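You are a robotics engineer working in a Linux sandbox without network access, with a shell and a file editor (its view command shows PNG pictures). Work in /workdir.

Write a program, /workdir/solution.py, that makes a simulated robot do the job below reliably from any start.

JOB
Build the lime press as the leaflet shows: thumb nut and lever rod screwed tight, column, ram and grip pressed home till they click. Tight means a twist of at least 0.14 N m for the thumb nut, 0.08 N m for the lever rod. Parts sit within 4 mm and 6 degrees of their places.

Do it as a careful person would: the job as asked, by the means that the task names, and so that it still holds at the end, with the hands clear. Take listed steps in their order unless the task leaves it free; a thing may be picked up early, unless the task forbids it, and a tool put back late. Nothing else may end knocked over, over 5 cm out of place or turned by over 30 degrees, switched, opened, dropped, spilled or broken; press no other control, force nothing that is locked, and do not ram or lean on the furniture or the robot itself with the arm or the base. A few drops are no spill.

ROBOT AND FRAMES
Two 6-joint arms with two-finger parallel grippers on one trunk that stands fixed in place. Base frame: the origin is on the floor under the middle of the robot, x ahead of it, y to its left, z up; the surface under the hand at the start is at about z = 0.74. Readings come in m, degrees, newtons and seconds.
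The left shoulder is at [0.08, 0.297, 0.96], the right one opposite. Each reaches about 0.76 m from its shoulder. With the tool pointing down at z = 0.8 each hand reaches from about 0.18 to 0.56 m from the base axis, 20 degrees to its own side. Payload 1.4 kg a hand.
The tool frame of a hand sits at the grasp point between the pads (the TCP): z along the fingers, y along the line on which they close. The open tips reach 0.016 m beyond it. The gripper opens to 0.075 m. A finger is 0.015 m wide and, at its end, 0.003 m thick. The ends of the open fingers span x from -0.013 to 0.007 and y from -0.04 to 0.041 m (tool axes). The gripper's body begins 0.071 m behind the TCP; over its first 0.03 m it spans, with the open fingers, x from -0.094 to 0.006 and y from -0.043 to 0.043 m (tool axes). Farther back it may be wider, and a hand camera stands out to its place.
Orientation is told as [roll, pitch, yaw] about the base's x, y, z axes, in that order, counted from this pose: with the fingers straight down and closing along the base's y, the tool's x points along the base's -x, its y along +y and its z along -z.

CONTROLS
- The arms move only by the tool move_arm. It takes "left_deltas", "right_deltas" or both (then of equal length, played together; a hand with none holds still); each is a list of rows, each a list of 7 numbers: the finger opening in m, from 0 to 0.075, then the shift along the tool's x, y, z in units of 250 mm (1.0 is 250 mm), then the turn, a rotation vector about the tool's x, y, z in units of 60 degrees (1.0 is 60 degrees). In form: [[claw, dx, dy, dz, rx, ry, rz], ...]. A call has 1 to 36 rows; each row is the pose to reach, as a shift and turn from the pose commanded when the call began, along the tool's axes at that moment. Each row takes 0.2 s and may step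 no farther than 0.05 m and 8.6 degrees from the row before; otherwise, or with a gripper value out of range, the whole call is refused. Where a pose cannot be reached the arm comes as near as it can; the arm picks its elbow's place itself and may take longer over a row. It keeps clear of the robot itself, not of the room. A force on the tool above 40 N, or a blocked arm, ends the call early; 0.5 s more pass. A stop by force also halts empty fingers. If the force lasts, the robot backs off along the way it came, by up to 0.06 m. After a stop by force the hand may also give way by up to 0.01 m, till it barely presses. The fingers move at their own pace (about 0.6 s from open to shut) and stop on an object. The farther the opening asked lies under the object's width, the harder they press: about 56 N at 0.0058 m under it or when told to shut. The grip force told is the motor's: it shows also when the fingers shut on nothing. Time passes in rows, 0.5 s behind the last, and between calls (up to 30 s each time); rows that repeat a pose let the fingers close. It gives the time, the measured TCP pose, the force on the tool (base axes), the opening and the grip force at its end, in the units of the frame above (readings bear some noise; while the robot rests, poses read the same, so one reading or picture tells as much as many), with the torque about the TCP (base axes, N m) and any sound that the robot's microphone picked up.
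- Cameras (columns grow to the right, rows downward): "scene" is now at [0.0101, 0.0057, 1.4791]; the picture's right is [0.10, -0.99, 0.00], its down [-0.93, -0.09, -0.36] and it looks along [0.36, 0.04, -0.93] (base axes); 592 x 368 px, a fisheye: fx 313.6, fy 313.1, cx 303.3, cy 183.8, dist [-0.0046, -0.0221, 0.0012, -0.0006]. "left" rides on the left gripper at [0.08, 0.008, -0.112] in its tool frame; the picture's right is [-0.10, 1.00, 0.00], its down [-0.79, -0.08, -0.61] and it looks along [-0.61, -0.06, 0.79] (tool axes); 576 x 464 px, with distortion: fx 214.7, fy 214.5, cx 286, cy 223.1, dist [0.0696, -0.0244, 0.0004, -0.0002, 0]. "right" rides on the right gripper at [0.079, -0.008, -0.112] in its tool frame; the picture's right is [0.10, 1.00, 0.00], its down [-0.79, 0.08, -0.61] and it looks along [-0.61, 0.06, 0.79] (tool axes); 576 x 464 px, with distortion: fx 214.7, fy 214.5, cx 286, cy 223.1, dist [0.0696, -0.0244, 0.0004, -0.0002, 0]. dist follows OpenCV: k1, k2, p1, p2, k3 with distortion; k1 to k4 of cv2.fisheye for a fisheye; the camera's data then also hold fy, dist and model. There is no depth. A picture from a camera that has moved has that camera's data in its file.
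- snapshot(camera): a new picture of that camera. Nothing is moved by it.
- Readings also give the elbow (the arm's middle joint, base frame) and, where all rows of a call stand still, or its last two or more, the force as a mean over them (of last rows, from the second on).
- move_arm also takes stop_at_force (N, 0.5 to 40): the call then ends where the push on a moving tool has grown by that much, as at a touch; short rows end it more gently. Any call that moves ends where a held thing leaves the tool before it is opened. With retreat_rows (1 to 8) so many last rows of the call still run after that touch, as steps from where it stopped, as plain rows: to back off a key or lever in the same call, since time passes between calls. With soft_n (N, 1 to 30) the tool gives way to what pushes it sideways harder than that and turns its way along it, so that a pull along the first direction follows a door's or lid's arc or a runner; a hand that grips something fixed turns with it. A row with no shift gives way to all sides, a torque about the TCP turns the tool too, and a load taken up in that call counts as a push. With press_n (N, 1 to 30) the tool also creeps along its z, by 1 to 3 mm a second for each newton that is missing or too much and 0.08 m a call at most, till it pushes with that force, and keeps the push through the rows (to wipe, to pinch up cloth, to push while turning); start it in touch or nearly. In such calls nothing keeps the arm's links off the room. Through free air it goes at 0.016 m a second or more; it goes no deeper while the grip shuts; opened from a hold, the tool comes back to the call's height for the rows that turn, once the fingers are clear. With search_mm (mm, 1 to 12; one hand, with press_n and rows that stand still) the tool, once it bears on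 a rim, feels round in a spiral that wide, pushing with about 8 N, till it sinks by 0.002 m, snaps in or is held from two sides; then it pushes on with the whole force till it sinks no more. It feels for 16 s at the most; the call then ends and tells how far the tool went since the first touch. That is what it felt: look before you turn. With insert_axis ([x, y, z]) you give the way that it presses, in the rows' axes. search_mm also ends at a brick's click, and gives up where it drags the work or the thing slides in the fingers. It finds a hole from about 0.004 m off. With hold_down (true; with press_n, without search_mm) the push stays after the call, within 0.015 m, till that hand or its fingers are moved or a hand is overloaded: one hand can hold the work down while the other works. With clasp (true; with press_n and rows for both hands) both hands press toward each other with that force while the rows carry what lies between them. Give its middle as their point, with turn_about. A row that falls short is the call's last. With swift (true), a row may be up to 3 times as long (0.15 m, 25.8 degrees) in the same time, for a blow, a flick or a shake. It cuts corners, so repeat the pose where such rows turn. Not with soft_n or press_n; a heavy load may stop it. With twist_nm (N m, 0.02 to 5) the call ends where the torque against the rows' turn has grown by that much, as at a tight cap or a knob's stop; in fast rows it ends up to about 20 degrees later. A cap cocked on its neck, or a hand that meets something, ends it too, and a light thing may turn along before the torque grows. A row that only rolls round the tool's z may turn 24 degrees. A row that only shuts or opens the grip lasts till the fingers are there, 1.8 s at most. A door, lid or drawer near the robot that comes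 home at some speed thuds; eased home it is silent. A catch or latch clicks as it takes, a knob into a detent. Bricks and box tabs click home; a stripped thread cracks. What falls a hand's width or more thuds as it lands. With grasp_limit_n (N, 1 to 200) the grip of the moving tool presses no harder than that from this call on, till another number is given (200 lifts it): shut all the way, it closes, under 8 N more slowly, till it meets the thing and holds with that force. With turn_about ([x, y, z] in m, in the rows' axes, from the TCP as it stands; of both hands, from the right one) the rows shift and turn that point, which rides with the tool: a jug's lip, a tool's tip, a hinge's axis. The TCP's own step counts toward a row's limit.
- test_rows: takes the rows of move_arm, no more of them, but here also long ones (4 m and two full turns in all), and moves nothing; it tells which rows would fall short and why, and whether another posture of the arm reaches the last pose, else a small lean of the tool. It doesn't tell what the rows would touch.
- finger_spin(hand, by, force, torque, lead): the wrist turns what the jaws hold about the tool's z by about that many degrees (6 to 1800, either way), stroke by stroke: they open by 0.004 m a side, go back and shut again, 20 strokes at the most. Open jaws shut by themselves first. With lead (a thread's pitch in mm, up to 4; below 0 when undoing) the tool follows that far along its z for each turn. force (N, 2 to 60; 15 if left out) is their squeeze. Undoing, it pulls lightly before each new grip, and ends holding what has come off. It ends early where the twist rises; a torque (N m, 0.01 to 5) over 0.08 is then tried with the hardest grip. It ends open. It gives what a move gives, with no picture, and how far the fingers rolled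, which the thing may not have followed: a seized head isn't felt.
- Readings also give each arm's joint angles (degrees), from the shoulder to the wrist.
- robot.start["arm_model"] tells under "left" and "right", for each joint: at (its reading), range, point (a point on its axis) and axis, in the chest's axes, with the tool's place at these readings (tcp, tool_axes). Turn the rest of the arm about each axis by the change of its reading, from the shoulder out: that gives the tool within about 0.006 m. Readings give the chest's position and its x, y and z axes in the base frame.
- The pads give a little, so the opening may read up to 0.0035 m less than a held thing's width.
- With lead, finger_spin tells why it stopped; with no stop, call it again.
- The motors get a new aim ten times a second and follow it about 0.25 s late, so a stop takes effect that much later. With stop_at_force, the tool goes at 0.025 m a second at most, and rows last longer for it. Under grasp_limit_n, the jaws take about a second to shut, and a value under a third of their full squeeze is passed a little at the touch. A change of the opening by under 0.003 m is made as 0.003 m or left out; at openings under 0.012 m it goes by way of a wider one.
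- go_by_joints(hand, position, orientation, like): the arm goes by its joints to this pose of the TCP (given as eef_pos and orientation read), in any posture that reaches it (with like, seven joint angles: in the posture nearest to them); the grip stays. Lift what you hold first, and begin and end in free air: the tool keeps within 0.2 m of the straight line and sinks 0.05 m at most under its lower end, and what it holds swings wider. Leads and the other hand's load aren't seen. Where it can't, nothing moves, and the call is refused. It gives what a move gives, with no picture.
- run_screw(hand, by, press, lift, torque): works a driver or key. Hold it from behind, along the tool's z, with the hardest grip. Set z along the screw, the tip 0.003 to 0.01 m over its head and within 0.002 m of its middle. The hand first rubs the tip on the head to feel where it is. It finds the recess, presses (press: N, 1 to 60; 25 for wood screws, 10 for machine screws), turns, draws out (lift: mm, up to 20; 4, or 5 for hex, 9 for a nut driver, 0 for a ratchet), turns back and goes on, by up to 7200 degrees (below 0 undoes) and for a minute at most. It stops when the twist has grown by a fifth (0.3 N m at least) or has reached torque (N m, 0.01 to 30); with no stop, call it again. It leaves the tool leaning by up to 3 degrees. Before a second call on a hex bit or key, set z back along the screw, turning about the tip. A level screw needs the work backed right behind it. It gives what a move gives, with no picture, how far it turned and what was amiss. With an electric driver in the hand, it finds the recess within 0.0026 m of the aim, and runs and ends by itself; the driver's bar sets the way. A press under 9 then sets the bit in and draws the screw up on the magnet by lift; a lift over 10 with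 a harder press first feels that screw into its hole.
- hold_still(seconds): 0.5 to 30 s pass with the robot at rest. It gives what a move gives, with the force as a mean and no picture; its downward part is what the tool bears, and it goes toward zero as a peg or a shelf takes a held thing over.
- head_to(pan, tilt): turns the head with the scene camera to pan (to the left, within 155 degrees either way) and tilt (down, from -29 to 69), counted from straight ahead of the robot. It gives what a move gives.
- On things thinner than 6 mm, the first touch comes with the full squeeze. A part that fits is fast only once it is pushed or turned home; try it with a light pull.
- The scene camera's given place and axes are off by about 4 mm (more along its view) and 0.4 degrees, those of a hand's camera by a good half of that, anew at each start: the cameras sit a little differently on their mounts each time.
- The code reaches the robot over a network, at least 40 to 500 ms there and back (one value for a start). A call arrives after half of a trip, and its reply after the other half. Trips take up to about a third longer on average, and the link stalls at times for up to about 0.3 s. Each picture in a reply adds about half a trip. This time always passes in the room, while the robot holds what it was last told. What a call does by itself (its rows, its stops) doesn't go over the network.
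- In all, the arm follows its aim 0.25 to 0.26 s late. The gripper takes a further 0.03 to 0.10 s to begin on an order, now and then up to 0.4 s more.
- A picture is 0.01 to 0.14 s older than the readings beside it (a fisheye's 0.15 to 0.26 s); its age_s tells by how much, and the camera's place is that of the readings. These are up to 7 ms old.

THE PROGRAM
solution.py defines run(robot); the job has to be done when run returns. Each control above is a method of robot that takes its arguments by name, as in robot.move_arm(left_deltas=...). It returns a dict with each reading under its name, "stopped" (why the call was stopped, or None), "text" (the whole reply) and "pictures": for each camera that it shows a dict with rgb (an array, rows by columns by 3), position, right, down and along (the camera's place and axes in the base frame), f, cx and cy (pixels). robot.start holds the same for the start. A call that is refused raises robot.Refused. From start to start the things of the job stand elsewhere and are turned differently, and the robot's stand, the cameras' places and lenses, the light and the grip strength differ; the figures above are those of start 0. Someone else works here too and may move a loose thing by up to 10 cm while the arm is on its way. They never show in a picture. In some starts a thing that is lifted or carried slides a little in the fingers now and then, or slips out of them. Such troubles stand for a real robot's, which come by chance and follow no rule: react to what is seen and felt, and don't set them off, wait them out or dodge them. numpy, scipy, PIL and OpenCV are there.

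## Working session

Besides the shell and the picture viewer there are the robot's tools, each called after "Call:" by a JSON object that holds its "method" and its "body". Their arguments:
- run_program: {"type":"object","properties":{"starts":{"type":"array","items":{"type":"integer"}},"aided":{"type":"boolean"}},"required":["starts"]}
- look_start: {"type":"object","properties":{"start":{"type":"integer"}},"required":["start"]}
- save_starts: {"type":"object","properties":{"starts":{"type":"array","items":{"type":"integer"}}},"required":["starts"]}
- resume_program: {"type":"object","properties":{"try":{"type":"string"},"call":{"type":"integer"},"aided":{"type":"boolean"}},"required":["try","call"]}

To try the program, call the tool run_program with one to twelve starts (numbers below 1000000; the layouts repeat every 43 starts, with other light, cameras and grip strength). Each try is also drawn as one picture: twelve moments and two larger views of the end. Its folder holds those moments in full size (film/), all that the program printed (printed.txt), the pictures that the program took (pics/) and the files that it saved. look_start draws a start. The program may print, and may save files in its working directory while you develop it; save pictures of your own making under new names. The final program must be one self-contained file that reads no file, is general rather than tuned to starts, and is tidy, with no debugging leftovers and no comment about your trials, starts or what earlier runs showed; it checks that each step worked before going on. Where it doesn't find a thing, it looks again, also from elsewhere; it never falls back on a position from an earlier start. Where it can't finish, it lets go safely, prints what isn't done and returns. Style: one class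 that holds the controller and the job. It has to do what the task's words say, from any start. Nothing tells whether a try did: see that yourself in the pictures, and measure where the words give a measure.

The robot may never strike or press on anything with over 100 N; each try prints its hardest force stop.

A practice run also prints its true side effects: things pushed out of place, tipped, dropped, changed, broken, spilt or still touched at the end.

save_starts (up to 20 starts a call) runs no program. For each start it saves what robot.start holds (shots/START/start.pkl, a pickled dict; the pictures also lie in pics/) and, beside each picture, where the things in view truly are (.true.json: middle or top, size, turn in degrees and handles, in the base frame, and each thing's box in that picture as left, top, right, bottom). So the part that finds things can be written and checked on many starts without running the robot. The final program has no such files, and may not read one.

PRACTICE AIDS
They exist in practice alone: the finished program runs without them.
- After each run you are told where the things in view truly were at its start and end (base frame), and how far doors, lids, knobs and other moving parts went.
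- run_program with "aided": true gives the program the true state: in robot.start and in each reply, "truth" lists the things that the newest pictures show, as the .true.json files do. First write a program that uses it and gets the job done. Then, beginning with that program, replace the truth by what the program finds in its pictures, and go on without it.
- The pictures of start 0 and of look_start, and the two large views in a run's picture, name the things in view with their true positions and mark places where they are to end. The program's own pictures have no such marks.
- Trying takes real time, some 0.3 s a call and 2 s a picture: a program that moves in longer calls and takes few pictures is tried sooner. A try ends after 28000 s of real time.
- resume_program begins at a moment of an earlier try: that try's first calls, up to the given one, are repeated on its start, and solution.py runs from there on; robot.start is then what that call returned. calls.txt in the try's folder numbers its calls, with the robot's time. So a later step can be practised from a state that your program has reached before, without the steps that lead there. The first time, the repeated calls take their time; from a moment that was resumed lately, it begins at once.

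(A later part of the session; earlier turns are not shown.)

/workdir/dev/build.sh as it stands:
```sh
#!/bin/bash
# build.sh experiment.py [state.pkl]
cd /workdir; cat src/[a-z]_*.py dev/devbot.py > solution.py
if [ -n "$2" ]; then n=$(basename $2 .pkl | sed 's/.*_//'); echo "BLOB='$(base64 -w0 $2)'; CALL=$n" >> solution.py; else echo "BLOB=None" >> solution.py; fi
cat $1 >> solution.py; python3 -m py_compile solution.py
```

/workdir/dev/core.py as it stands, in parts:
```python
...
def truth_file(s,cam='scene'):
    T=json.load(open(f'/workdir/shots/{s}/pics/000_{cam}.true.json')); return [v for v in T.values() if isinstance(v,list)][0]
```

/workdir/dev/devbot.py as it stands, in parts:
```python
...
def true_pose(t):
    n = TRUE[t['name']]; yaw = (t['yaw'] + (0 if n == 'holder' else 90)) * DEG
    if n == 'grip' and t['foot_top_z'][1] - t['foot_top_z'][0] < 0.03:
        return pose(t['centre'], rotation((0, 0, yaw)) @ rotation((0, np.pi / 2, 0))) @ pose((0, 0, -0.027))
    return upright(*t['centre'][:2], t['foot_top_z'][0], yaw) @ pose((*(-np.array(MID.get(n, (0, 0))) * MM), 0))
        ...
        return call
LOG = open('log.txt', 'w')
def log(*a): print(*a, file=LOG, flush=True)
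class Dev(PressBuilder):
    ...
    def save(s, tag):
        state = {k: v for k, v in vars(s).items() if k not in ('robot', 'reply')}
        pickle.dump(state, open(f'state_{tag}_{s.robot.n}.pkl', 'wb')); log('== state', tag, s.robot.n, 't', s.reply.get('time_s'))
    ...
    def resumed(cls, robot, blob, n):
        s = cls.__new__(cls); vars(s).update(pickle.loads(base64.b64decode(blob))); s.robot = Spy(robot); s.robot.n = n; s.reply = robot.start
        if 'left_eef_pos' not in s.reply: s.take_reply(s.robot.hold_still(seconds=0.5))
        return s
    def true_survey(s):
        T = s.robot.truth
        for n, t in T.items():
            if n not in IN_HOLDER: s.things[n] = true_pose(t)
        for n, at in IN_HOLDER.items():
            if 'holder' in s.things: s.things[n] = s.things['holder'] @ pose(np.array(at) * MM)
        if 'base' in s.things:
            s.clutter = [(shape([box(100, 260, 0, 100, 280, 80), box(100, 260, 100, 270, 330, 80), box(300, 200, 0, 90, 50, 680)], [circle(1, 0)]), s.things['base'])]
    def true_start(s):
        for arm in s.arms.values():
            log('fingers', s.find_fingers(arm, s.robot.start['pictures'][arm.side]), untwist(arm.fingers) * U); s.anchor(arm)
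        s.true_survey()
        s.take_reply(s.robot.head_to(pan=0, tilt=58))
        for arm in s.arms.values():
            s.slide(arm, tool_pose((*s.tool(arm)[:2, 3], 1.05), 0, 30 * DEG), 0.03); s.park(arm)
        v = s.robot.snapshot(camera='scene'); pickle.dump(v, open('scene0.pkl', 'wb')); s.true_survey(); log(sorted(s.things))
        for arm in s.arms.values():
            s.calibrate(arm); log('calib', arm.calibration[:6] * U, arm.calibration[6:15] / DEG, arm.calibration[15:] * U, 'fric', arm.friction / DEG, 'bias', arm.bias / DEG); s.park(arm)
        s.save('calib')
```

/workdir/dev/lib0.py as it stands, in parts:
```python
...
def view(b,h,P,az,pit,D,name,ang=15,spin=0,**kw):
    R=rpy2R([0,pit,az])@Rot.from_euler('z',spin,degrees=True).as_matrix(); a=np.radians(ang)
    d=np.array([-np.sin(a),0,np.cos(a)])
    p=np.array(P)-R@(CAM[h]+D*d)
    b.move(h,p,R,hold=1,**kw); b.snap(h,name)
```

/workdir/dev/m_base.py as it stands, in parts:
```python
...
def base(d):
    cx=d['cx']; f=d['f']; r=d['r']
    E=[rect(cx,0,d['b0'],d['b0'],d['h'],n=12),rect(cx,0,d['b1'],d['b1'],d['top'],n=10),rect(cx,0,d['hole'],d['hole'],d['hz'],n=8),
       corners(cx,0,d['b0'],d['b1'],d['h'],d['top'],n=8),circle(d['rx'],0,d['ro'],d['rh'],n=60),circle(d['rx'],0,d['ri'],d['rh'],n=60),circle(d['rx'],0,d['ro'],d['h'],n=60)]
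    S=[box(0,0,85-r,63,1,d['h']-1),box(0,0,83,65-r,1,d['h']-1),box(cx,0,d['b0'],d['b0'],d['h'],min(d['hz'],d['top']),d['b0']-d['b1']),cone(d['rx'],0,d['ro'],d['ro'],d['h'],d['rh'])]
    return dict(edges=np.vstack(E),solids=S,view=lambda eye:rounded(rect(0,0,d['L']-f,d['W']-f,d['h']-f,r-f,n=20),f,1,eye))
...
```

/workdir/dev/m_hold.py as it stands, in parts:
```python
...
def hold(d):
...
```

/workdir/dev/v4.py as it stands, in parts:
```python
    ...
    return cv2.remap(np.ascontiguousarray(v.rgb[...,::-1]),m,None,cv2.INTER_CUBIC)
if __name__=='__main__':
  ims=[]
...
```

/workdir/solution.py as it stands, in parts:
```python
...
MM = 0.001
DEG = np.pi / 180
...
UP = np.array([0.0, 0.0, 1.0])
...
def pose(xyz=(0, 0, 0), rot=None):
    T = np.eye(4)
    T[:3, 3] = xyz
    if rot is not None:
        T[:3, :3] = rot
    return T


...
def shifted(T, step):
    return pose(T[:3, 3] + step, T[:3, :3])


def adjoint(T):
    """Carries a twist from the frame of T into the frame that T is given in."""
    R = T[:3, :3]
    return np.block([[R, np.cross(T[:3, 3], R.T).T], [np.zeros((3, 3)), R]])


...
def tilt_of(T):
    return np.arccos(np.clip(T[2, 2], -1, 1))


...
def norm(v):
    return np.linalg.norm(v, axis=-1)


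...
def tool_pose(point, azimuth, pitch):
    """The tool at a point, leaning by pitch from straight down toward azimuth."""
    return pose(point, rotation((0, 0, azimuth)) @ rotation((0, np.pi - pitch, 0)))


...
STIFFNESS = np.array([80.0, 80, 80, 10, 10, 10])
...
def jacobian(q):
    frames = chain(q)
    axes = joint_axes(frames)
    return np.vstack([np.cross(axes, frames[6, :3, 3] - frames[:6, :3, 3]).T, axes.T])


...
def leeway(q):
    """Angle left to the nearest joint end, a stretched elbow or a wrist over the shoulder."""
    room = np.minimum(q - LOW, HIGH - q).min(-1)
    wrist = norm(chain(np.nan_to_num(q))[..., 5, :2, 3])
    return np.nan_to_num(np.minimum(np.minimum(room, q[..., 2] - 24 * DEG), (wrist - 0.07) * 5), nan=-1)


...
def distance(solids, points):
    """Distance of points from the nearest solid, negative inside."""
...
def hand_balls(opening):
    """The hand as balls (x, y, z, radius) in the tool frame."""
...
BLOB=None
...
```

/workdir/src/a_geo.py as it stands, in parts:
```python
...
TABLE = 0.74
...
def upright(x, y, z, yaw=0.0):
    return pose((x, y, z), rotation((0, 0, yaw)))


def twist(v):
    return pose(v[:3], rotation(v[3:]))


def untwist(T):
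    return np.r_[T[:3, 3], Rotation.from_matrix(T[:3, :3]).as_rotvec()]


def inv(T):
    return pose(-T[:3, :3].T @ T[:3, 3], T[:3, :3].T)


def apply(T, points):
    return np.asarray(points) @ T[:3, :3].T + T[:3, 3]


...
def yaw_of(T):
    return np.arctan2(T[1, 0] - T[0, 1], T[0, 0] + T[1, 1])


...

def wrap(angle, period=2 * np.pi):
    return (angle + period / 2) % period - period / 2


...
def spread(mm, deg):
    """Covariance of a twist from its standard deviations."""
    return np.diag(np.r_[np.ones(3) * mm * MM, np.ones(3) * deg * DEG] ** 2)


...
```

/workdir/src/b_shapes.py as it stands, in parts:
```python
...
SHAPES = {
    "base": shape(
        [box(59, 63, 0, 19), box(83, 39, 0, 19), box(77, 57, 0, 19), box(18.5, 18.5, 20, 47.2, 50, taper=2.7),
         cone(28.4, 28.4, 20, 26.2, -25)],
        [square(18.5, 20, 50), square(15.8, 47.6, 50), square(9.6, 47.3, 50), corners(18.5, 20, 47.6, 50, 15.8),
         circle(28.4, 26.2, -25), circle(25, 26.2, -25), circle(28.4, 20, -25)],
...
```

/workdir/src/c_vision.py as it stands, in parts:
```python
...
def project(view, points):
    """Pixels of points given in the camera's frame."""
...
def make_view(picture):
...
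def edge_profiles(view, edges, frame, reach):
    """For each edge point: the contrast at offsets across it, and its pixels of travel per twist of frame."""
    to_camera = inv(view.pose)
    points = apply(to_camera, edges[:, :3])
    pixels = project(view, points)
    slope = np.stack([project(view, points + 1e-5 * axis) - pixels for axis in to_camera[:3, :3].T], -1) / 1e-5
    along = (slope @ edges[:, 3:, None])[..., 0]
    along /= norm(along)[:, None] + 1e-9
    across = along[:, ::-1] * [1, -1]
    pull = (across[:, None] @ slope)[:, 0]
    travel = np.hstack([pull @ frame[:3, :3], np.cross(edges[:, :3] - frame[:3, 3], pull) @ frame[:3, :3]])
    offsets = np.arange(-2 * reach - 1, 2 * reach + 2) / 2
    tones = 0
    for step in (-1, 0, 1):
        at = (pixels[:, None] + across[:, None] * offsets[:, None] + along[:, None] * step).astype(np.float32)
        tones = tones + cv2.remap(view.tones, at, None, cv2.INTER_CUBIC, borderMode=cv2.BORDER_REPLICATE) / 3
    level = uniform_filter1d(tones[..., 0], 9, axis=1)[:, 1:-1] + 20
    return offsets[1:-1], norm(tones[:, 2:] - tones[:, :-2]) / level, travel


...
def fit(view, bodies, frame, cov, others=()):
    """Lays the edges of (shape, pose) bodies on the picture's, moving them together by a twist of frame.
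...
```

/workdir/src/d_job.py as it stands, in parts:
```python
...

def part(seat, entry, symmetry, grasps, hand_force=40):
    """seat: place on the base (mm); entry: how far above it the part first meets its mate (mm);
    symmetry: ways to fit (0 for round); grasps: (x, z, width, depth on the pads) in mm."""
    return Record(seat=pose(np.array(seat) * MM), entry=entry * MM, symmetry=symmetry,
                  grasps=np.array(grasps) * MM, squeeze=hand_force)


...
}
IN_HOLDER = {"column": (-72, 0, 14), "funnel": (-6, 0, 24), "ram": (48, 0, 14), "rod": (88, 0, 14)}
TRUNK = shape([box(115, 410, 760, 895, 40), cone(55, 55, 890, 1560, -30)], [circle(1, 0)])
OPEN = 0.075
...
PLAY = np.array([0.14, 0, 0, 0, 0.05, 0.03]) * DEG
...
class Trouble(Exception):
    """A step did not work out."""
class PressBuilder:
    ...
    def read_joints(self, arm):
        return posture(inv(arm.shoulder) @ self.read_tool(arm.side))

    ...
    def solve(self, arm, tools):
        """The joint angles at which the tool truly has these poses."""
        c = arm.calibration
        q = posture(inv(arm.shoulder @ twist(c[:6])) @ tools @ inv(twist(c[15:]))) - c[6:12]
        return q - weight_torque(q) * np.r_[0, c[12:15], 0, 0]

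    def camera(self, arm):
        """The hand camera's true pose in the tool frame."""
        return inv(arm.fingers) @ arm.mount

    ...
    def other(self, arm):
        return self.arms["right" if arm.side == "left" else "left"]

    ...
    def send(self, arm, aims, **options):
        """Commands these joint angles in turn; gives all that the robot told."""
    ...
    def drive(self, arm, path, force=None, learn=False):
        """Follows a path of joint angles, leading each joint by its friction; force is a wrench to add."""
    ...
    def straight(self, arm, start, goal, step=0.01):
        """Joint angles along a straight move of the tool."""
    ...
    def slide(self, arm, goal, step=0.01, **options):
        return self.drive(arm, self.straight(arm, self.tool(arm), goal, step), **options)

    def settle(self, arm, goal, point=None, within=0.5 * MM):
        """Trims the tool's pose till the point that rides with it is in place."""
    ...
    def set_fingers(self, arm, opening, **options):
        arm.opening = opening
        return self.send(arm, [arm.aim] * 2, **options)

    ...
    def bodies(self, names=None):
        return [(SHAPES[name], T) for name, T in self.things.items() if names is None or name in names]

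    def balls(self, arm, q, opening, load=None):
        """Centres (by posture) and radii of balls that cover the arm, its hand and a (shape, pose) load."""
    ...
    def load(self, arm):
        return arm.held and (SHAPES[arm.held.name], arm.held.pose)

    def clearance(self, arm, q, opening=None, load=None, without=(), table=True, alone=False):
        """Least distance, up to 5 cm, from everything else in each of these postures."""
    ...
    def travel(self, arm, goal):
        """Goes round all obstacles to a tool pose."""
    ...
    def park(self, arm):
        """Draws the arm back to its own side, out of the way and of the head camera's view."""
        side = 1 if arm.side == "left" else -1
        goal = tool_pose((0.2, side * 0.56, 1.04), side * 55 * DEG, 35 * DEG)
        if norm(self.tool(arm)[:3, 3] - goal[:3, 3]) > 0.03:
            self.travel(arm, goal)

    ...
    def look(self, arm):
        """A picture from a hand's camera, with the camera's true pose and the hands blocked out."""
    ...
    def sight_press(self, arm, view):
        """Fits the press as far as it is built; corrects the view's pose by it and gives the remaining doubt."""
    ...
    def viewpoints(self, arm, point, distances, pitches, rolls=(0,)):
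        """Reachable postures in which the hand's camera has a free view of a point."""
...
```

```bash
cd /workdir; cat >> src/c_vision.py <<'E'


# ------------------------------------------------------------------ the table from above

CELL = 0.002
AREA = np.array([(0.1, -0.62), (0.95, 0.72)])


def from_above(view, height):
    """The picture laid on a level plane over the table (rows along x, columns along y), and what of it shows."""
    x, y = np.meshgrid(*(np.arange(a, b, CELL) for a, b in AREA.T), indexing="ij")
    at = project(view, apply(inv(view.pose), np.dstack([x, y, np.full_like(x, TABLE + height)]))).astype(np.float32)
    return (cv2.remap(view.rgb, at, None, cv2.INTER_LINEAR).astype(np.float32),
            cv2.remap(view.free, at, None, cv2.INTER_NEAREST) > 0)


def is_green(rgb):
    return rgb[..., 1] > 1.17 * np.maximum(rgb[..., 0], rgb[..., 2]) + 2


def blobs(mask):
    """The table positions of the cells of each connected patch."""
    count, labels = cv2.connectedComponents(mask.astype(np.uint8))
    return [np.argwhere(labels == k) * CELL + AREA[0] for k in range(1, count)]


def find_base(view):
    """The base is the one large green plate; gives its pose, or None."""
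    rgb, shown = from_above(view, 0.018)
    green = cv2.morphologyEx((is_green(rgb) & shown).astype(np.uint8), cv2.MORPH_CLOSE, np.ones((7, 7)))
    best = Record(share=0.3, pose=None)
    for cells in blobs(cv2.morphologyEx(green, cv2.MORPH_OPEN, np.ones((25, 25)))):
        if not 0.015 < len(cells) * CELL ** 2 < 0.028:
            continue
        long_side = np.linalg.eigh(np.cov(cells.T))[1][:, 1]
        for sense in (1, -1):
            T = upright(*cells.mean(0), TABLE, np.arctan2(sense * long_side[1], sense * long_side[0]))
            seen = fit(view, [(SHAPES["base"], T)], T, spread(np.array([5, 5, 0.01]), np.array([0.01, 0.01, 4])))
            if seen.share > best.share:
                best = Record(share=seen.share, pose=level(T @ twist(seen.step)))
    return best.pose
E
cat >> src/a_geo.py <<'E'
E
python3 - <<'E'
p='/workdir/src/a_geo.py'; s=open(p).read()
s=s.replace('''def wrap(''','''def level(T):
    return upright(*T[:3, 3], yaw_of(T))


def wrap(''')
open(p,'w').write(s)
p='/workdir/src/c_vision.py'; s=open(p).read()
s=s.replace("    level = uniform","    light = uniform").replace("/ level, travel","/ light, travel")
open(p,'w').write(s)
p='/workdir/dev/devbot.py'; s=open(p).read()
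s=s.replace("if n not in IN_HOLDER: s.things","if n not in IN_HOLDER and n != 'base': s.things")
s=s.replace("pickle.dump(v, open('scene0.pkl', 'wb')); s.true_survey();","pickle.dump(v, open('scene0.pkl', 'wb')); s.things['base'] = find_base(make_view(v['pictures']['scene'])); log(untwist(s.things['base']) * U)\n        s.things['base'] = upright(round(s.things['base'][0, 3] / 0.05 + 0.1) * 0.05 - 0.005, round((s.things['base'][1, 3] - 0.03) / 0.05) * 0.05 + 0.03, TABLE); s.true_survey();")
open(p,'w').write(s)
E
cat > dev/t5.py <<'E'
from core import *
for s in range(20):
    S=pickle.load(open(f'shots/{s}/start.pkl','rb')); T=find_base(make_view(S['pictures']['scene']))
    print(s,None if T is None else (untwist(T)*[1e3,1e3,1e3,1,1,57.3])[[0,1,5]].round(1),end=' | ')
E
export OMP_NUM_THREADS=1 OPENBLAS_NUM_THREADS=1; time python3 dev/t5.py; dev/build.sh dev/x1.py
```

```text
0 [393.9 -72.3  -0.6] | 1 [395.8 140.2  -0.7] | 2 [445.  -64.7   0.3] | 3 [405.4 127.2  -0.7] | 4 [400.6  75.7   0.3] | 5 [449.1 -20.2  -0. ] | 6 [397.4 130.8   0.2] | 7 [496.8  73.4   0.1] | 8 [500.3  86.2   0.5] | 9 [499.7 126.2  -0.4] | 10 [393.1 -20.4  -0.5] | 11 [394.8  25.8   0.1] | 12 [392.  129.8   0.1] | 13 [397.6 -17.4   0. ] | 14 [497.2 132.1  -0.1] | 15 [499.8 -15.5   0.4] | 16 [391.7 -17.2   0.2] | 17 [448.6 -26.4  -0.4] | 18 [389.5  80.5  -0.1] | 19 [502.3 -70.   -0.2] | 
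real	0m2.075s
user	0m1.801s
sys	0m0.292s
```

Call:
{"method": "run_program", "body": {"starts": [0], "aided": true}}

```text
start 0: the program ran to its end; ended at 224 s after 84 calls; force stops 0; side effects: none; picture: runs/010_start0/film.png
truly, at the start (base frame, m): juice cup middle [0.267, 0.058, 0.767], turned -174.0 degrees; ring arm middle [0.465, 0.171, 0.757], turned 47.0 degrees; funnel middle [0.46, -0.33, 0.784], turned -94.0 degrees; strainer cone middle [0.299, 0.305, 0.752], turned 76.0 degrees; pressing dome middle [0.222, -0.294, 0.76], turned 103.0 degrees; spacer sleeve middle [0.22, 0.182, 0.759], turned 22.0 degrees; gear head middle [0.452, 0.318, 0.756], turned -138.0 degrees; square column middle [0.464, -0.264, 0.853], turned -94.0 degrees; thumb nut middle [0.434, -0.185, 0.749], turned -33.0 degrees; ram middle [0.456, -0.384, 0.797], turned -94.0 degrees; lever rod middle [0.453, -0.424, 0.803], turned -94.0 degrees; lever grip middle [0.305, -0.304, 0.752], turned -88.0 degrees; parts holder middle [0.459, -0.336, 0.767], turned -94.0 degrees; crank middle [0.449, 0.518, 0.762], turned -82.0 degrees; leaflet middle [0.681, 0.079, 0.873], turned -86.0 degrees; steel comb middle [0.549, 0.503, 0.781], turned -90.0 degrees
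truly, at the end (base frame, m): juice cup middle [0.267, 0.058, 0.767], turned -174.0 degrees; ring arm middle [0.465, 0.171, 0.757], turned 47.0 degrees; funnel middle [0.46, -0.33, 0.784], turned -94.0 degrees; strainer cone middle [0.299, 0.305, 0.752], turned 76.0 degrees; pressing dome middle [0.222, -0.294, 0.76], turned 103.0 degrees; spacer sleeve middle [0.22, 0.182, 0.759], turned 22.0 degrees; gear head middle [0.452, 0.318, 0.756], turned -138.0 degrees; square column middle [0.464, -0.264, 0.853], turned -94.0 degrees; thumb nut middle [0.434, -0.185, 0.749], turned -33.0 degrees; ram middle [0.456, -0.384, 0.797], turned -94.0 degrees; lever rod middle [0.453, -0.424, 0.803], turned -94.0 degrees; lever grip middle [0.305, -0.304, 0.752], turned -88.0 degrees; crank middle [0.449, 0.518, 0.762], turned -82.0 degrees; bearing block middle [0.45, 0.625, 0.752], turned -84.0 degrees; bearing block middle [0.45, 0.68, 0.752], turned -96.0 degrees; steel comb middle [0.549, 0.503, 0.781], turned -90.0 degrees
```

```bash
cd /workdir; cat runs/010_start0/log.txt
```

```text
fingers True [-2.53 -0.51  1.4  -0.03 -0.01  0.01]
fingers True [-0.12  1.85  2.72  0.14  0.05 -0.06]
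[393.14 -72.08 740.     0.     0.    -0.48]
['base', 'column', 'cup', 'dome', 'funnel', 'gear head', 'grip', 'holder', 'nut', 'ram', 'ring arm', 'rod', 'sleeve', 'strainer']
 press 10 left share 0.59 485 [-2.99  3.98 -5.63  0.37  2.   -1.13]
 press 12 left share 0.60 276 [ 1.81 -0.44 -0.66 -0.04  0.16 -0.02]
 press 14 left share 0.57 269 [-2.12 -0.71 -0.25  0.05 -0.05 -0.17]
 press 16 left share 0.56 318 [-0.27  0.53 -1.21  0.06 -0.15 -0.01]
 press 18 left share 0.58 272 [ 1.25 -1.5   2.48 -0.12 -0.29 -0.05]
 press 21 left share 0.57 487 [-0.53  0.3  -0.77 -0.11  0.26 -0.  ]
 press 23 left share 0.61 482 [0.31 0.16 0.56 0.02 0.   0.05]
calib [-8.21  0.02 -0.09  0.1  -0.68 -0.22] [-0.23  0.21 -0.32 -1.53 -1.84 -0.86  0.04  0.04  0.23] [-0.27  0.15 -2.85  0.01 -0.33 -0.02] fric [0.28 0.73 0.63 0.5  0.48 0.4 ] bias [ 0.1   0.04  0.02 -0.07  0.08  0.04]
 press 26 right share 0.70 274 [-0.28 -4.46 -1.06 -1.14  0.62  2.38]
 press 28 right share 0.72 262 [ 2.16 -0.04  0.63 -0.28 -0.39 -0.14]
 press 30 right share 0.67 486 [ 1.42 -3.54  0.83 -0.52 -0.04 -0.05]
 press 32 right share 0.66 280 [ 0.16  0.15  0.13  0.09 -0.01  0.02]
 press 34 right share 0.70 281 [ 0.97  0.31  1.22  0.1  -0.13 -0.22]
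 press 37 right share 0.69 314 [ 0.5  -1.01  0.01 -0.14 -0.16 -0.06]
 press 39 right share 0.72 480 [ 0.47 -0.23  0.1  -0.03 -0.01 -0.03]
calib [-4.74 -2.13 -0.5   0.01 -0.48  0.03] [ 0.03 -0.07  0.07 -1.31  0.15  2.43  0.04  0.04  0.26] [-0.73 -0.51 -1.43  0.01 -0.24  0.06] fric [0.34 0.61 0.48 0.37 0.52 0.43] bias [ 0.04 -0.11  0.19 -0.17  0.08  0.09]
== state calib 40 t 135.7
travel [-0.8 -1.   0.5] slide [ 1.  -0.8  1.4  0.2 -0.3 -0. ] settle 4 [ 0.5 -0.   0.1 -0.  -0.1  0. ] down [ 1.5 -1.5  1.9 -0.3 -0.2 -0.1]
travel [ 2.7 -0.6  1.5] slide [-0.3 -1.1 -0.4 -0.1 -0.2  0.1] settle 4 [ 0.   0.5 -0.2  0.1  0.  -0.2] down [ 0.1 -0.1  2.  -0.3 -0.3 -0.2]
travel [0.4 0.4 0.4] slide [ 0.3 -0.8  1.2 -0.3 -0.1 -0.1] settle 2 [-0.  -0.3  0.8  0.  -0.1  0. ] down [ 0.4  0.3  0.4 -0.  -0.2 -0. ]
travel [-0.1  0.2 -0.2] slide [ 0.1 -1.4 -0.7 -0.1  0.1  0.1] settle 2 [-0.3  0.3 -1.1  0.2  0.1 -0.1] down [-0.3 -0.6  0.7 -0.2 -0.2 -0.1]
travel [0.  1.2 0.5] slide [-1.1 -1.2  1.2  0.1  0.1 -0.1] settle 5 [-0.1 -0.4  0.4  0.   0.1 -0.1] down [-0.1 -0.1 -0.7  0.1  0.1 -0.1]
travel [-0.6 -0.2 -0.3] slide [-0.2  0.3  0.7 -0.   0.  -0.1] settle 0 [-0.2  0.3  0.7 -0.   0.  -0.1] down [-0.6  0.1 -1.  -0.   0.1 -0.2]
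[0.24 0.71 0.69 0.72 0.29 0.36] [ 0.07 -0.03  0.   -0.08 -0.09  0.02]
push 0 [-1.42 73.2  26.4 ] [-3.7, 6.8, 2.9]
push 6 [-1.45 70.91 27.08] [-2.4, 11.9, 3.5]
push 14 [-2.11 68.63 27.67] [1.5, 14.8, 5.3]
{'name': 'press base', 'centre': [0.395, -0.07, 0.764], 'size': [0.13, 0.17, 0.048], 'yaw': -90.0, 'tilt': 0, 'foot_top_z': [0.74, 0.788], 'n': 82}
```

```bash
cd /workdir
cat > src/e_job.py <<'E'

    # -------------------------------------------------------------- choosing how to hold a part

    def holds(self, name):
        """The ways to hold a part, each with the tool's pose in the part's frame."""
        spec, found = PARTS[name], []
        for (k, (x, z, width, depth)), pitch, azimuth in itertools.product(
                enumerate(spec.grasps), (0, 15, 25, 35, 45, 55, 65, 78, 90), range(0, 360, 90 if spec.symmetry else 15)):
            tool = tool_pose((x, 0, z), azimuth * DEG, pitch * DEG) @ pose((2 * MM, 0, -depth))
            hand = hand_balls(round(width + 0.002, 3))
            if (distance(SHAPES[name].solids, apply(tool, hand[:, :3])) - hand[:, 3]).min() > -0.5 * MM:
                found.append(Record(tool=tool, width=width, opening=min(OPEN, width + 0.022), pitch=pitch,
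                                    kind=(k, pitch, azimuth if spec.symmetry == 1 else 0)))
        return found

    def rate(self, arm, name, holds, place, lift):
        """How well each hold can reach a part at this place from above; minus infinity if it cannot."""
        tools = np.array([[shifted(place @ hold.tool, k * lift * UP) for k in (0, 0.3, 0.6, 1)] for hold in holds])
        q = self.solve(arm, tools)
        room = leeway(q).min(1)
        scores = np.full(len(holds), -np.inf)
        for opening in {hold.opening for hold in holds}:
            good = (room > 3 * DEG) & np.array([hold.opening == opening for hold in holds])
            if good.any():
                gap = self.clearance(arm, q[good].reshape(-1, 6), opening, without=[name], table=False, alone=True)
                gap = gap.reshape(-1, 4).min(1)
                centres, radii = self.balls(arm, q[good, 0], opening)
                over = centres[..., 2] - radii - TABLE - np.where(radii > 7.5 * MM, 8 * MM, 0.5 * MM)
                worth = np.minimum(room[good] / (25 * DEG), 1) + np.minimum(gap / 0.02, 1)
                scores[good] = np.where((gap > 3 * MM) & (over.min(1) > 0), worth, -np.inf)
        return scores - [abs(hold.pitch - 25) / 80 for hold in holds]

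    def seat(self, name):
        return self.things["base"] @ PARTS[name].seat

    def transfer(self, name, source, target, lift):
        """The best arm and holds to take a part from one place to another, or None."""
        holds, best = self.holds(name), None
        for arm in self.arms.values():
            takes = self.rate(arm, name, holds, source, LIFT)
            gives = self.rate(arm, name, holds, target, lift)
            for kind in {hold.kind for hold in holds}:
                same = [k for k, hold in enumerate(holds) if hold.kind == kind]
                take, give = same[np.argmax(takes[same])], same[np.argmax(gives[same])]
                score = takes[take] + gives[give] + min(takes[take], gives[give])
                if np.isfinite(score) and (best is None or score > best.score):
                    best = Record(score=score, arm=arm, take=holds[take], give=holds[give])
        return best

    # -------------------------------------------------------------- taking a part

    def sight_part(self, arm, name, cov):
        """Corrects the pose of a standing part from a new picture; tells whether it is there."""
        view, T = self.look(arm), self.things[name]
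        seen = fit(view, [(SHAPES[name], T)], T, cov, self.bodies(set(self.things) - {name}))
        if seen.share > 0.25:
            self.things[name] = T @ twist(seen.step)
        return seen.share > 0.25

    def take(self, arm, name, hold):
        """Grips a part and lifts it."""
        arm.opening = hold.opening
        self.travel(arm, shifted(self.things[name] @ hold.tool, LIFT * UP))
        T = self.things[name]
        carry = np.kron(np.eye(2), T[:3, :3].T)
        tilt = 0.5 if name in IN_HOLDER else 0.01
        turn = 4 if PARTS[name].symmetry or tilt_of(T) > 1 else 0.01
        if not self.sight_part(arm, name, carry @ spread(np.array([3, 3, 0.3]), np.array([tilt, tilt, turn])) @ carry.T):
            raise Trouble(f"the {name} is not where it was")
        goal = self.things[name] @ hold.tool
        self.slide(arm, shifted(goal, (LIFT - 0.01) * UP))
        self.slide(arm, goal, learn=True)
        self.settle(arm, goal, within=0.8 * MM)
        self.set_fingers(arm, 0.0, grasp_limit_n=PARTS[name].squeeze)
        if abs(self.width(arm) - hold.width + 1.5 * MM) > 4 * MM:
            self.set_fingers(arm, hold.opening)
            self.slide(arm, shifted(goal, LIFT * UP))
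            raise Trouble(f"the fingers missed the {name}")
        off = untwist(inv(self.tool(arm)) @ self.things.pop(name) @ hold.tool) * [1, 0, 1, 0, 1, 0]
        arm.held = Record(name=name, pose=twist(off) @ inv(hold.tool), width=self.width(arm))
        self.slide(arm, shifted(self.tool(arm), LIFT * UP), learn=True)

    def release(self, arm, lift=LIFT):
        """Leaves the held part where it is and rises."""
        name, tool = arm.held.name, self.tool(arm)
        self.things[name] = tool @ arm.held.pose
        self.set_fingers(arm, min(OPEN, arm.held.width + 0.018))
        arm.held = None
        self.slide(arm, shifted(tool, lift * UP))

    # -------------------------------------------------------------- fitting a part

    def sight_load(self, arm, watcher, cov):
        """Measures the held part against the press from one hand's camera.

        cov is the doubt about the part's place on the press, as a twist of the tool; gives the new one.
        """
        view, tool = self.look(watcher), self.tool(arm)
        press = self.sight_press(watcher, view)
        carry = adjoint(inv(tool) @ self.things["base"])
        camera_cov = carry @ press.cov @ carry.T
        start = view.pose @ inv(self.camera(arm)) if watcher is arm else tool
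        body = (SHAPES[arm.held.name], start @ arm.held.pose)
        prior = cov if watcher is arm else cov + camera_cov
        seen = fit(view, [body], start, prior, self.bodies())
        step, after = seen.step, np.linalg.inv(seen.info + np.linalg.inv(prior))
        if watcher is arm:
            after = after + camera_cov
        else:
            gain = cov @ np.linalg.inv(prior)
            step, after = gain @ step, cov - gain @ (prior - after) @ gain.T
        arm.held.pose = inv(tool) @ start @ twist(step) @ arm.held.pose
        return seen, after

    def watch(self, watcher, arm, point):
        """Brings the free hand's camera to see a point from the side of the working hand's."""
        choices = self.viewpoints(watcher, point, (0.2, 0.25, 0.31), (35, 50, 65))
        if not len(choices):
            return False
        eyes = (self.tool(watcher, choices) @ watcher.mount)[:, :3, 3] - point
        own = (self.tool(arm) @ arm.mount)[:3, 3] - point
        across = np.abs(eyes[:, 0] * own[1] - eyes[:, 1] * own[0]) / norm(eyes) ** 1.5 / norm(own[:2])
        watcher.opening = OPEN
        for k in np.argsort(-across)[:3]:
            try:
                self.travel(watcher, self.tool(watcher, choices[k]))
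                return True
            except Trouble:
                continue
        return False

    def height(self, arm, seat):
        """How far the held part is above its seat."""
        return (self.tool(arm) @ arm.held.pose)[2, 3] - seat[2, 3]

    def press(self, arm, force, point, rows=3):
        """Pushes down with this force through a point, without moving aside."""
        tool = self.tool(arm)
        wrench = np.r_[-force * UP, np.cross(point - tool[:3, 3], -force * UP)]
        goal = arm.q + arm.bias + jacobian(arm.q).T @ wrench / STIFFNESS
        arm.heading = np.zeros(6)
        return self.send(arm, [*np.linspace(arm.aim, goal, rows + 1)[1:], goal])
E
python3 - <<'E'
p='/workdir/src/d_job.py'; s=open(p).read()
a=s.index('def part('); b=s.index('IN_HOLDER =')
s=s[:a]+'''def part(seat, clear, entry, symmetry, grasps, squeeze=40):
    """seat: the place on the base. clear, entry: how far above it the part is free, and meets its mate.
    symmetry: the ways in which it fits (0: round). grasps: (x, z, width, depth on the pads). All in mm."""
    return Record(seat=pose(np.array(seat) * MM), clear=clear * MM, entry=entry * MM, symmetry=symmetry,
                  grasps=np.array(grasps) * MM, squeeze=squeeze)


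PARTS = {
    "column": part((50, 0, 20), 28, 28, 4, [(0, 150, 18, 2), (0, 135, 18, 2), (0, 120, 18, 2)]),
    "cup": part((-25, 0, 20), 7, 7, 0, [(0, 42, 53, 4)], 15),
    "ring arm": part((50, 0, 100), 118, 104, 1, [(0, 24, 32, 5), (-32, 6, 22, 12)]),
    "funnel": part((-25, 0, 80.5), 29, 12, 0, [(0, 35, 58, 11)], 20),
    "strainer": part((-25, 0, 120.5), 3, 3, 0, [(0, 9.5, 58, 11)], 20),
    "dome": part((-25, 0, 123), 23, 12, 0, [(0, 34, 18, 10)]),
    "sleeve": part((50, 0, 134), 84, 70, 4, [(0, 26, 26, 4)]),
    "gear head": part((50, 0, 172), 46, 32, 1, [(0, 22, 31.4, 4), (-70, 22, 28, 4)]),
    "nut": part((50, 0, 204), 14, 14, 0, [(0, 10, 28, 10)]),
    "ram": part((-25, 0, 150), 54, 54, 0, [(0, 79, 18, 7)]),
    "rod": part((10, -26, 177.3), 25, 25, 0, [(0, 44, 16, 4)]),
    "grip": part((10, -26, 233.3), 42, 42, 0, [(0, 30, 23.5, 9)]),
}
LIFT = 0.055
'''+s[b:]
open(p,'w').write(s)
E
cat > dev/p1.py <<'E'
"""offline: which parts can be moved straight to their seats"""
from core import *
exec(open('dev/devbot.py').read().replace("open('log.txt', 'w')","open('/dev/null','w')"))
class Fake:
    Refused=Exception
    def __init__(s,k): s.start=pickle.load(open(f'/workdir/shots/{k}/start.pkl','rb')); s.start['truth']=truth_file(k)+truth_file(k,'left')+truth_file(k,'right')
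def world(k):
    s=Dev(Fake(k)); s.things['base']=true_pose(s.robot.truth['base']) if 'base' in s.robot.truth else upright(.395,-.07,TABLE); s.true_survey(); return s
if __name__=='__main__':
  for k in range(20):
    s=world(k); out=[]
    for n,p in PARTS.items():
        if n in s.things:
            b=s.transfer(n,s.things[n],s.seat(n),p.clear+0.025)
            if b: out.append('%s%d'%(b.arm.side[0],b.take.pitch)+('!' if b.score<3 else ' '))
            else:
                H=s.holds(n); out.append('--'+''.join('%d'%any(np.isfinite(s.rate(a,n,H,T,l)).any() for a in s.arms.values()) for T,l in((s.things[n],LIFT),(s.seat(n),p.clear+0.025))))
        else: out.append('?')
        s.things[n]=s.seat(n)
    print('%2d'%k,(s.things['base'][:2,3]*100).round(0),' '.join('%-5s'%o for o in out))
  print(list(PARTS))
E
export OMP_NUM_THREADS=1 OPENBLAS_NUM_THREADS=1; time python3 dev/p1.py
```

```text
Traceback (most recent call last):
  File "/workdir/dev/p1.py", line 2, in <module>
    from core import *
  File "/workdir/dev/core.py", line 3, in <module>
    for _f in sorted(glob.glob('/workdir/src/[a-z]_*.py')): exec(compile(open(_f).read(),_f,'exec'))
                                                                 ~~~~~~~^^^^^^^^^^^^^^^^^^^^^^^^^^^
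  File "/workdir/src/e_job.py", line 4
    def holds(self, name):
IndentationError: unexpected indent

real	0m1.103s
user	0m0.301s
sys	0m0.148s
```

```bash
cd /workdir; python3 - <<'E'
p='/workdir/dev/core.py'; s=open(p).read()
s=s.replace("for _f in sorted(glob.glob('/workdir/src/[a-z]_*.py')): exec(compile(open(_f).read(),_f,'exec'))","_src=''.join(open(_f).read() for _f in sorted(glob.glob('/workdir/src/[a-z]_*.py'))); open('/workdir/tmp/all.py','w').write(_src); exec(compile(_src,'/workdir/tmp/all.py','exec'))")
open(p,'w').write(s)
E
export OMP_NUM_THREADS=1 OPENBLAS_NUM_THREADS=1; time python3 dev/p1.py
```

```text
 0 [40. -7.] r25   l35   --11  r25   l25   r25   r45   --11  r25   r25   r25   r78  
 1 [40. 13.] l35   r35   --11  l35   l25   l25   l35   l25   l35   l45   r35   --01 
 2 [44. -7.] r25   l35   --11  r25   r25   r25   --11  l45   r35   r35   r25   r65  
 3 [40. 13.] l25   r55   --11  l25   l25   l25   --01  l15   --11  l35   l35   --01 
 4 [40.  8.] l35   l35   --11  r25   l25   r25   l35   l25   r35   r35   r35   r90  
 5 [44. -2.] r35   l35   --11  r25   l25   r25   r35   --11  r35   r35   r35   r90! 
 6 [40. 13.] l35   r55   --11  l35   l25   l25   l35   l25   l35   l45   r35   l65  
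 7 [50.  8.] l55   l35   --11  r35   l35   r55   l35   l25   l35   r45   r45   --01 
 8 [50.  8.] l55   l35   --01  r35   l25   r35   --01  --11  l35   r45   r45   r65  
 9 [50. 13.] ?     l35   --01  ?     l25   l25   l35   l25   l35   ?     ?     l45  
10 [40. -2.] r25   r35   --11  r25   l25   r25   r35   --11  l35   r35   r25   r65  
11 [40.  3.] r35   l35   --11  r25   l25   r25   l35   --11  l25   r35   r35   --01 
12 [40. 13.] l45   r25   --01  l35   l25   r35   l35   --11  --01  r45   r35   r90! 
13 [40. -2.] r25   l35   --11  r25   l0!   r25   r35   --01  l35   r35   r25   --01 
14 [50. 13.] ?     l35   --11  ?     l25   l35   l35   l25   l35   ?     ?     r65  
15 [50. -2.] r45   l35   --11  r25   l25   r45   r45   l35   r35   r35   r35   r65  
16 [40. -2.] r25   r0    --01  r25   l25   r25   r35   --11  l35   r35   r25   --01 
17 [44. -2.] r35   l35   --11  r25   r25   r25   --01  l35   r35   r35   r35   --01 
18 [40.  8.] r45   l35   --01  r25   l25   r25   l35   --11  l25   r35   r35   r78  
19 [50. -7.] r35   l45   --11  r25   l35   r25   r45   r45   r35   r35   r35   l78  
['column', 'cup', 'ring arm', 'funnel', 'strainer', 'dome', 'sleeve', 'gear head', 'nut', 'ram', 'rod', 'grip']
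real	0m41.257s
user	0m37.169s
sys	0m1.716s
```

```bash
cd /workdir
sed -n 36,44p runs/010_start0/calls.txt | cut -c1-150; ls runs/010_start0 | grep state
cat >> dev/devbot.py <<'E'
    def sight_load(s, arm, watcher, cov):
        before = arm.held.pose; r, c = super().sight_load(arm, watcher, cov); n = arm.held.name
        log(' load', s.robot.n, watcher.side, 'share %.2f' % r.share, r.count, 'moved(tool)', (untwist(arm.held.pose @ inv(before)) * U).round(1), 'sd', (np.sqrt(np.diag(c)) * U).round(1), 'est', s.where(arm), 'true', s.true_off(n))
        return r, c
    def where(s, arm): return (untwist(inv(s.seat(arm.held.name)) @ s.tool(arm) @ arm.held.pose) * U).round(1)
    def true_off(s, n):
        t = s.robot.truth.get(n)
        if t is None or t['n'] < s.robot.n: return None
        return (untwist(inv(s.seat(n)) @ true_pose(t)) * U)[[0, 1, 2, 5]].round(1), t['tilt']
    def sight_part(s, arm, name, cov):
        before = s.things[name]; r = super().sight_part(arm, name, cov); log(' part', s.robot.n, name, r, (untwist(inv(before) @ s.things[name]) * U).round(1)); return r
    def bring(s, name, plan=None):
        spec = PARTS[name]; plan = plan or s.transfer(name, s.things[name], s.seat(name), spec.clear + 0.025); arm = plan.arm
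        log('---', name, arm.side, plan.take.kind, 'score %.1f' % plan.score)
        s.park(s.other(arm)); s.take(arm, name, plan.take); log(' width', s.width(arm), s.reply[arm.side + '_gripper_force'], 'bias', arm.bias / DEG)
        arm.held.pose = arm.held.pose @ plan.take.tool @ inv(plan.give.tool)
        seat = s.seat(name); at = lambda h: shifted(seat, h * UP) @ inv(arm.held.pose)
        s.travel(arm, at(spec.clear + 0.025)); s.slide(arm, at(spec.clear + 0.007), 0.005, learn=True)
        r, cov = s.sight_load(arm, arm, spread(np.array([1.2, 0.7, 1.2]), np.array([0.5, 1, 0.5])))
        if s.watch(s.other(arm), arm, seat[:3, 3] + (spec.clear + 0.01) * UP): s.sight_load(arm, s.other(arm), cov)
        s.slide(arm, at(spec.entry + 0.003), 0.004); s.settle(arm, at(spec.entry + 0.003), seat[:3, 3] + spec.entry * UP); log(' hover', s.where(arm))
        return arm, seat, at
    def tell(s, arm, tag, pic=False):
        log('  ', tag, s.where(arm), 'F', s.reply[arm.side + '_contact_force'], 'w', s.width(arm), *((s.look(s.other(arm)) and s.true_off(arm.held.name),) if pic else ()))
def begin(robot):
    if BLOB: return Dev.resumed(robot, BLOB, CALL)
    s = Dev(robot); s.true_start(); return s
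E
cat > dev/x2.py <<'E'
def run(robot):
    s = begin(robot)
    arm, seat, at = s.bring('column'); h = PARTS['column'].entry + 0.003
    for h2 in (0.020, 0.008, 0.0, -0.006):
        s.drive(arm, s.straight(arm, at(h), at(h2), 0.003)); h = h2; s.tell(arm, 'down %.0f' % (h * 1e3))
    s.tell(arm, 'rest', True)
    for f in (8, 14, 20, 26, 32):
        told = s.press(arm, f, seat[:3, 3]); s.tell(arm, 'press %d' % f)
        if 'click' in told: break
    s.press(arm, 0, seat[:3, 3]); s.tell(arm, 'relax', True)
    s.release(arm); s.things['column'] = seat; s.built.append('column'); s.park(arm); s.look(s.other(arm)); log(s.robot.truth['column']); s.save('column')
    arm, seat, at = s.bring('cup')
    s.drive(arm, s.straight(arm, at(0.01), at(-0.005), 0.003)); s.tell(arm, 'down', True)
    s.press(arm, 0, seat[:3, 3]); s.release(arm); s.things['cup'] = seat; s.built.append('cup'); s.look(s.other(arm)); log(s.robot.truth['cup']); s.save('cup')
E
dev/build.sh dev/x2.py runs/010_start0/state_calib_40.pkl
```

```text
36 122.6 s move_arm
37 122.9 s snapshot
38 130.0 s move_arm
39 130.4 s snapshot
40 135.7 s move_arm
41 142.6 s move_arm
42 144.6 s move_arm
43 145.8 s move_arm
44 147.1 s move_arm
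state_calib_40.pkl
```

Call:
{"method": "resume_program", "body": {"try": "runs/010_start0", "call": 40, "aided": true}}

```text
start 0: the program ran to its end; ended at 245 s after 55 calls; force stops 0; side effects: none; picture: runs/011_start0/film.png
truly, at the start (base frame, m): juice cup middle [0.267, 0.058, 0.767], turned -174.0 degrees; ring arm middle [0.465, 0.171, 0.757], turned 47.0 degrees; funnel middle [0.46, -0.33, 0.784], turned -94.0 degrees; strainer cone middle [0.299, 0.305, 0.752], turned 76.0 degrees; pressing dome middle [0.222, -0.294, 0.76], turned 103.0 degrees; spacer sleeve middle [0.22, 0.182, 0.759], turned 22.0 degrees; gear head middle [0.452, 0.318, 0.756], turned -138.0 degrees; square column middle [0.464, -0.264, 0.853], turned -94.0 degrees; thumb nut middle [0.434, -0.185, 0.749], turned -33.0 degrees; ram middle [0.456, -0.384, 0.797], turned -94.0 degrees; lever rod middle [0.453, -0.424, 0.803], turned -94.0 degrees; lever grip middle [0.305, -0.304, 0.752], turned -88.0 degrees; parts holder middle [0.459, -0.336, 0.767], turned -94.0 degrees; crank middle [0.449, 0.518, 0.762], turned -82.0 degrees; leaflet middle [0.681, 0.079, 0.873], turned -86.0 degrees; steel comb middle [0.549, 0.503, 0.781], turned -90.0 degrees
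truly, at the end (base frame, m): juice cup middle [0.369, -0.069, 0.79], turned -92.0 degrees; ring arm middle [0.465, 0.171, 0.757], turned 47.0 degrees; funnel middle [0.458, -0.33, 0.784], turned -93.0 degrees; strainer cone middle [0.299, 0.305, 0.752], turned 76.0 degrees; pressing dome middle [0.222, -0.294, 0.76], turned 103.0 degrees; spacer sleeve middle [0.22, 0.182, 0.759], turned 22.0 degrees; gear head middle [0.452, 0.318, 0.756], turned -138.0 degrees; square column middle [0.445, -0.07, 0.859], turned -90.0 degrees; thumb nut middle [0.434, -0.185, 0.749], turned -33.0 degrees; ram middle [0.455, -0.384, 0.797], turned -93.0 degrees; lever rod middle [0.453, -0.424, 0.803], turned -93.0 degrees; press base middle [0.395, -0.07, 0.764], turned -90.0 degrees; parts holder middle [0.457, -0.336, 0.767], turned -93.0 degrees; leaflet middle [0.681, 0.079, 0.873], turned -86.0 degrees
```

```bash
cd /workdir; cat runs/011*/log.txt
```

```text
--- column right (0, 25, 0) score 6.0
 part 42 column True [ 0.4 -0.3 -0.  -0.4 -0.   0.8]
 width 0.0177 33.6 bias [-0.03  0.03 -0.24 -0.17 -0.15  0.07]
 press 49 right share 0.62 281 [ 0.73  0.16 -0.17 -0.02 -0.16 -0.01]
 load 49 right share 0.66 269 moved(tool) [ 0.6 -0.3  1.1 -0.4 -0.7  0.3] sd [0.6 0.5 0.7 0.2 0.3 0.3] est [-1.3  1.1 34.2  0.4 -0.2 -0.2] true (array([-2.,  1., 35.,  0.]), 1)
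 press 51 left share 0.52 252 [-0.24 -0.21  0.08  0.05 -0.17 -0.06]
 load 51 left share 0.46 195 moved(tool) [ 0.3 -0.1 -0.3 -0.  -0.2 -0. ] sd [0.4 0.5 0.3 0.2 0.2 0.3] est [-1.5  0.9 34.1  0.5 -0.3 -0.2] true (array([-2.,  1., 35.,  0.]), 1)
 hover [ 0.1  0.1 30.9 -0.1  0.2 -0.2]
   down 20 [-0.7 -0.7 16.3 -0.4  0.1  0.1] F [1.9, 0.7, -0.6] w 0.0177
   down 8 [-0.8 -0.4  5.4  0.1  0.2 -0.1] F [0.9, 0.5, -0.6] w 0.0177
   down 0 [-0.4 -0.1  0.1  0.   0.1  0.2] F [1.8, 0.2, 3.5] w 0.0177
   down -6 [-0.2  0.2 -0.3 -0.2 -0.1  0.2] F [2.9, 2.4, 7.4] w 0.0177
   rest [-0.2  0.2 -0.3 -0.2 -0.1  0.2] F [2.9, 2.4, 7.4] w 0.0177 (array([-1.,  1.,  1.,  0.]), 1)
   press 8 [-1.3 -0.3 -0.9 -0.2 -0.   0.1] F [-0.8, -0.2, 7.5] w 0.0177
   press 14 [-2.3 -0.3 -2.2 -0.2  0.2  0.1] F [1.2, 0.6, 15.0] w 0.0177
   >> 67 ['heard: snap']
   press 20 [-4.  -0.1 -3.9 -0.2  0.6  0.2] F [-2.9, -1.3, 17.5] w 0.0177
   press 26 [-8.3 -2.4 -7.9 -0.6  1.4  0.2] F [-2.6, -2.7, 23.4] w 0.0177
   press 32 [-10.6  -3.4 -11.9  -0.8   1.8   0.2] F [2.1, -1.1, 29.4] w 0.0177
   relax [-0.4  1.5 -1.4  0.1 -0.1  0.1] F [-2.3, -2.6, 1.1] w 0.0177 (array([0., 0., 0., 0.]), 0)
{'name': 'square column', 'centre': [0.445, -0.07, 0.859], 'size': [0.026, 0.026, 0.198], 'yaw': -90.0, 'tilt': 0, 'foot_top_z': [0.76, 0.958], 'n': 75}
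== state column 75 t 202.3
--- cup left (0, 35, 0) score 5.6
 part 77 cup True [ 1.8 -0.6 -0.2  0.   0.  -0. ]
 width 0.0521 16.3 bias [ 0.04 -0.03 -0.21 -0.2   0.08 -0.06]
 press 84 left share 0.58 408 [-0.35  1.11 -0.71  0.05  0.02 -0.02]
 load 84 left share 0.64 112 moved(tool) [-0.1 -1.1 -1.   0.2  1.1 -0.1] sd [0.2 0.2 0.3 0.4 0.2 0.4] est [-2.8 -0.2 13.9  0.3  1.6  0.1] true (array([-2.,  0., 14.,  0.]), 1)
 press 86 right share 0.61 273 [ 0.38  0.27  0.62  0.06 -0.07 -0.03]
 load 86 right share 0.47 102 moved(tool) [ 0.1 -0.   0.  -0.1 -0.1  0.1] sd [0.2 0.2 0.2 0.4 0.2 0.4] est [-2.7 -0.3 14.3  0.4  1.5  0. ] true (array([-2.,  0., 14.,  0.]), 1)
 hover [ 0.4  0.2 10.7  0.3 -0.2  0. ]
   down [ 3.  -4.1  6.  -0.8 -0.5 -0.3] F [-0.3, 0.3, 5.8] w 0.0521 (array([ 2., -3.,  6., -1.]), 1)
{'name': 'juice cup', 'centre': [0.369, -0.069, 0.79], 'size': [0.054, 0.054, 0.054], 'yaw': -92.0, 'tilt': 9, 'foot_top_z': [0.758, 0.823], 'n': 95}
== state cup 95 t 243.9
```

```bash
cd /workdir
cat > dev/x3.py <<'E'
def run(robot):
    s = begin(robot); arm = s.arms['left']; B = s.things['base']; rng = np.random.default_rng(0); s.keep = False
    tr = []; send = s.send
    def spy(arm, aims, **o):
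        q0, a0 = s.read_joints(arm), arm.aim; r = send(arm, aims, **o); tr.append((q0, a0, np.array(aims), s.read_joints(arm))); return r
    s.send = spy
    for k in range(18):
        goal = tool_pose(apply(B, (-0.03 + 0.015 * rng.normal(), 0.08, rng.uniform(0.10, 0.2))), rng.uniform(-40, -20) * DEG, rng.uniform(25, 45) * DEG)
        at = lambda h: shifted(goal, h * MM * UP)
        e = lambda h: (s.tool(arm)[:3, 3] - at(h)[:3, 3]) * 1e3
        s.travel(arm, at(30)); mode = k % 3; n = s.robot.n
        s.slide(arm, at(10 if mode == 2 else 3), 0.005, learn=True); out = [e(10 if mode == 2 else 3)]
        if mode < 2:
            s.settle(arm, at(3)); out.append(e(3))
            if mode == 1: arm.bias = arm.aim - arm.q - arm.heading * (arm.friction + PLAY)
            s.slide(arm, at(0), 0.0015)
        else:
            for h in (7, 4.5, 2, 0):
                arm.bias = arm.aim - arm.q - arm.heading * (arm.friction + PLAY)
                s.slide(arm, at(h), 0.0015); out.append(e(h))
        log(mode, s.robot.n - n, *[o.round(1) for o in out], '=>', e(0).round(1))
    pickle.dump(tr, open('trace.pkl', 'wb'))
E
dev/build.sh dev/x3.py runs/011_start0/state_column_75.pkl
```

```text
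(no output)
```

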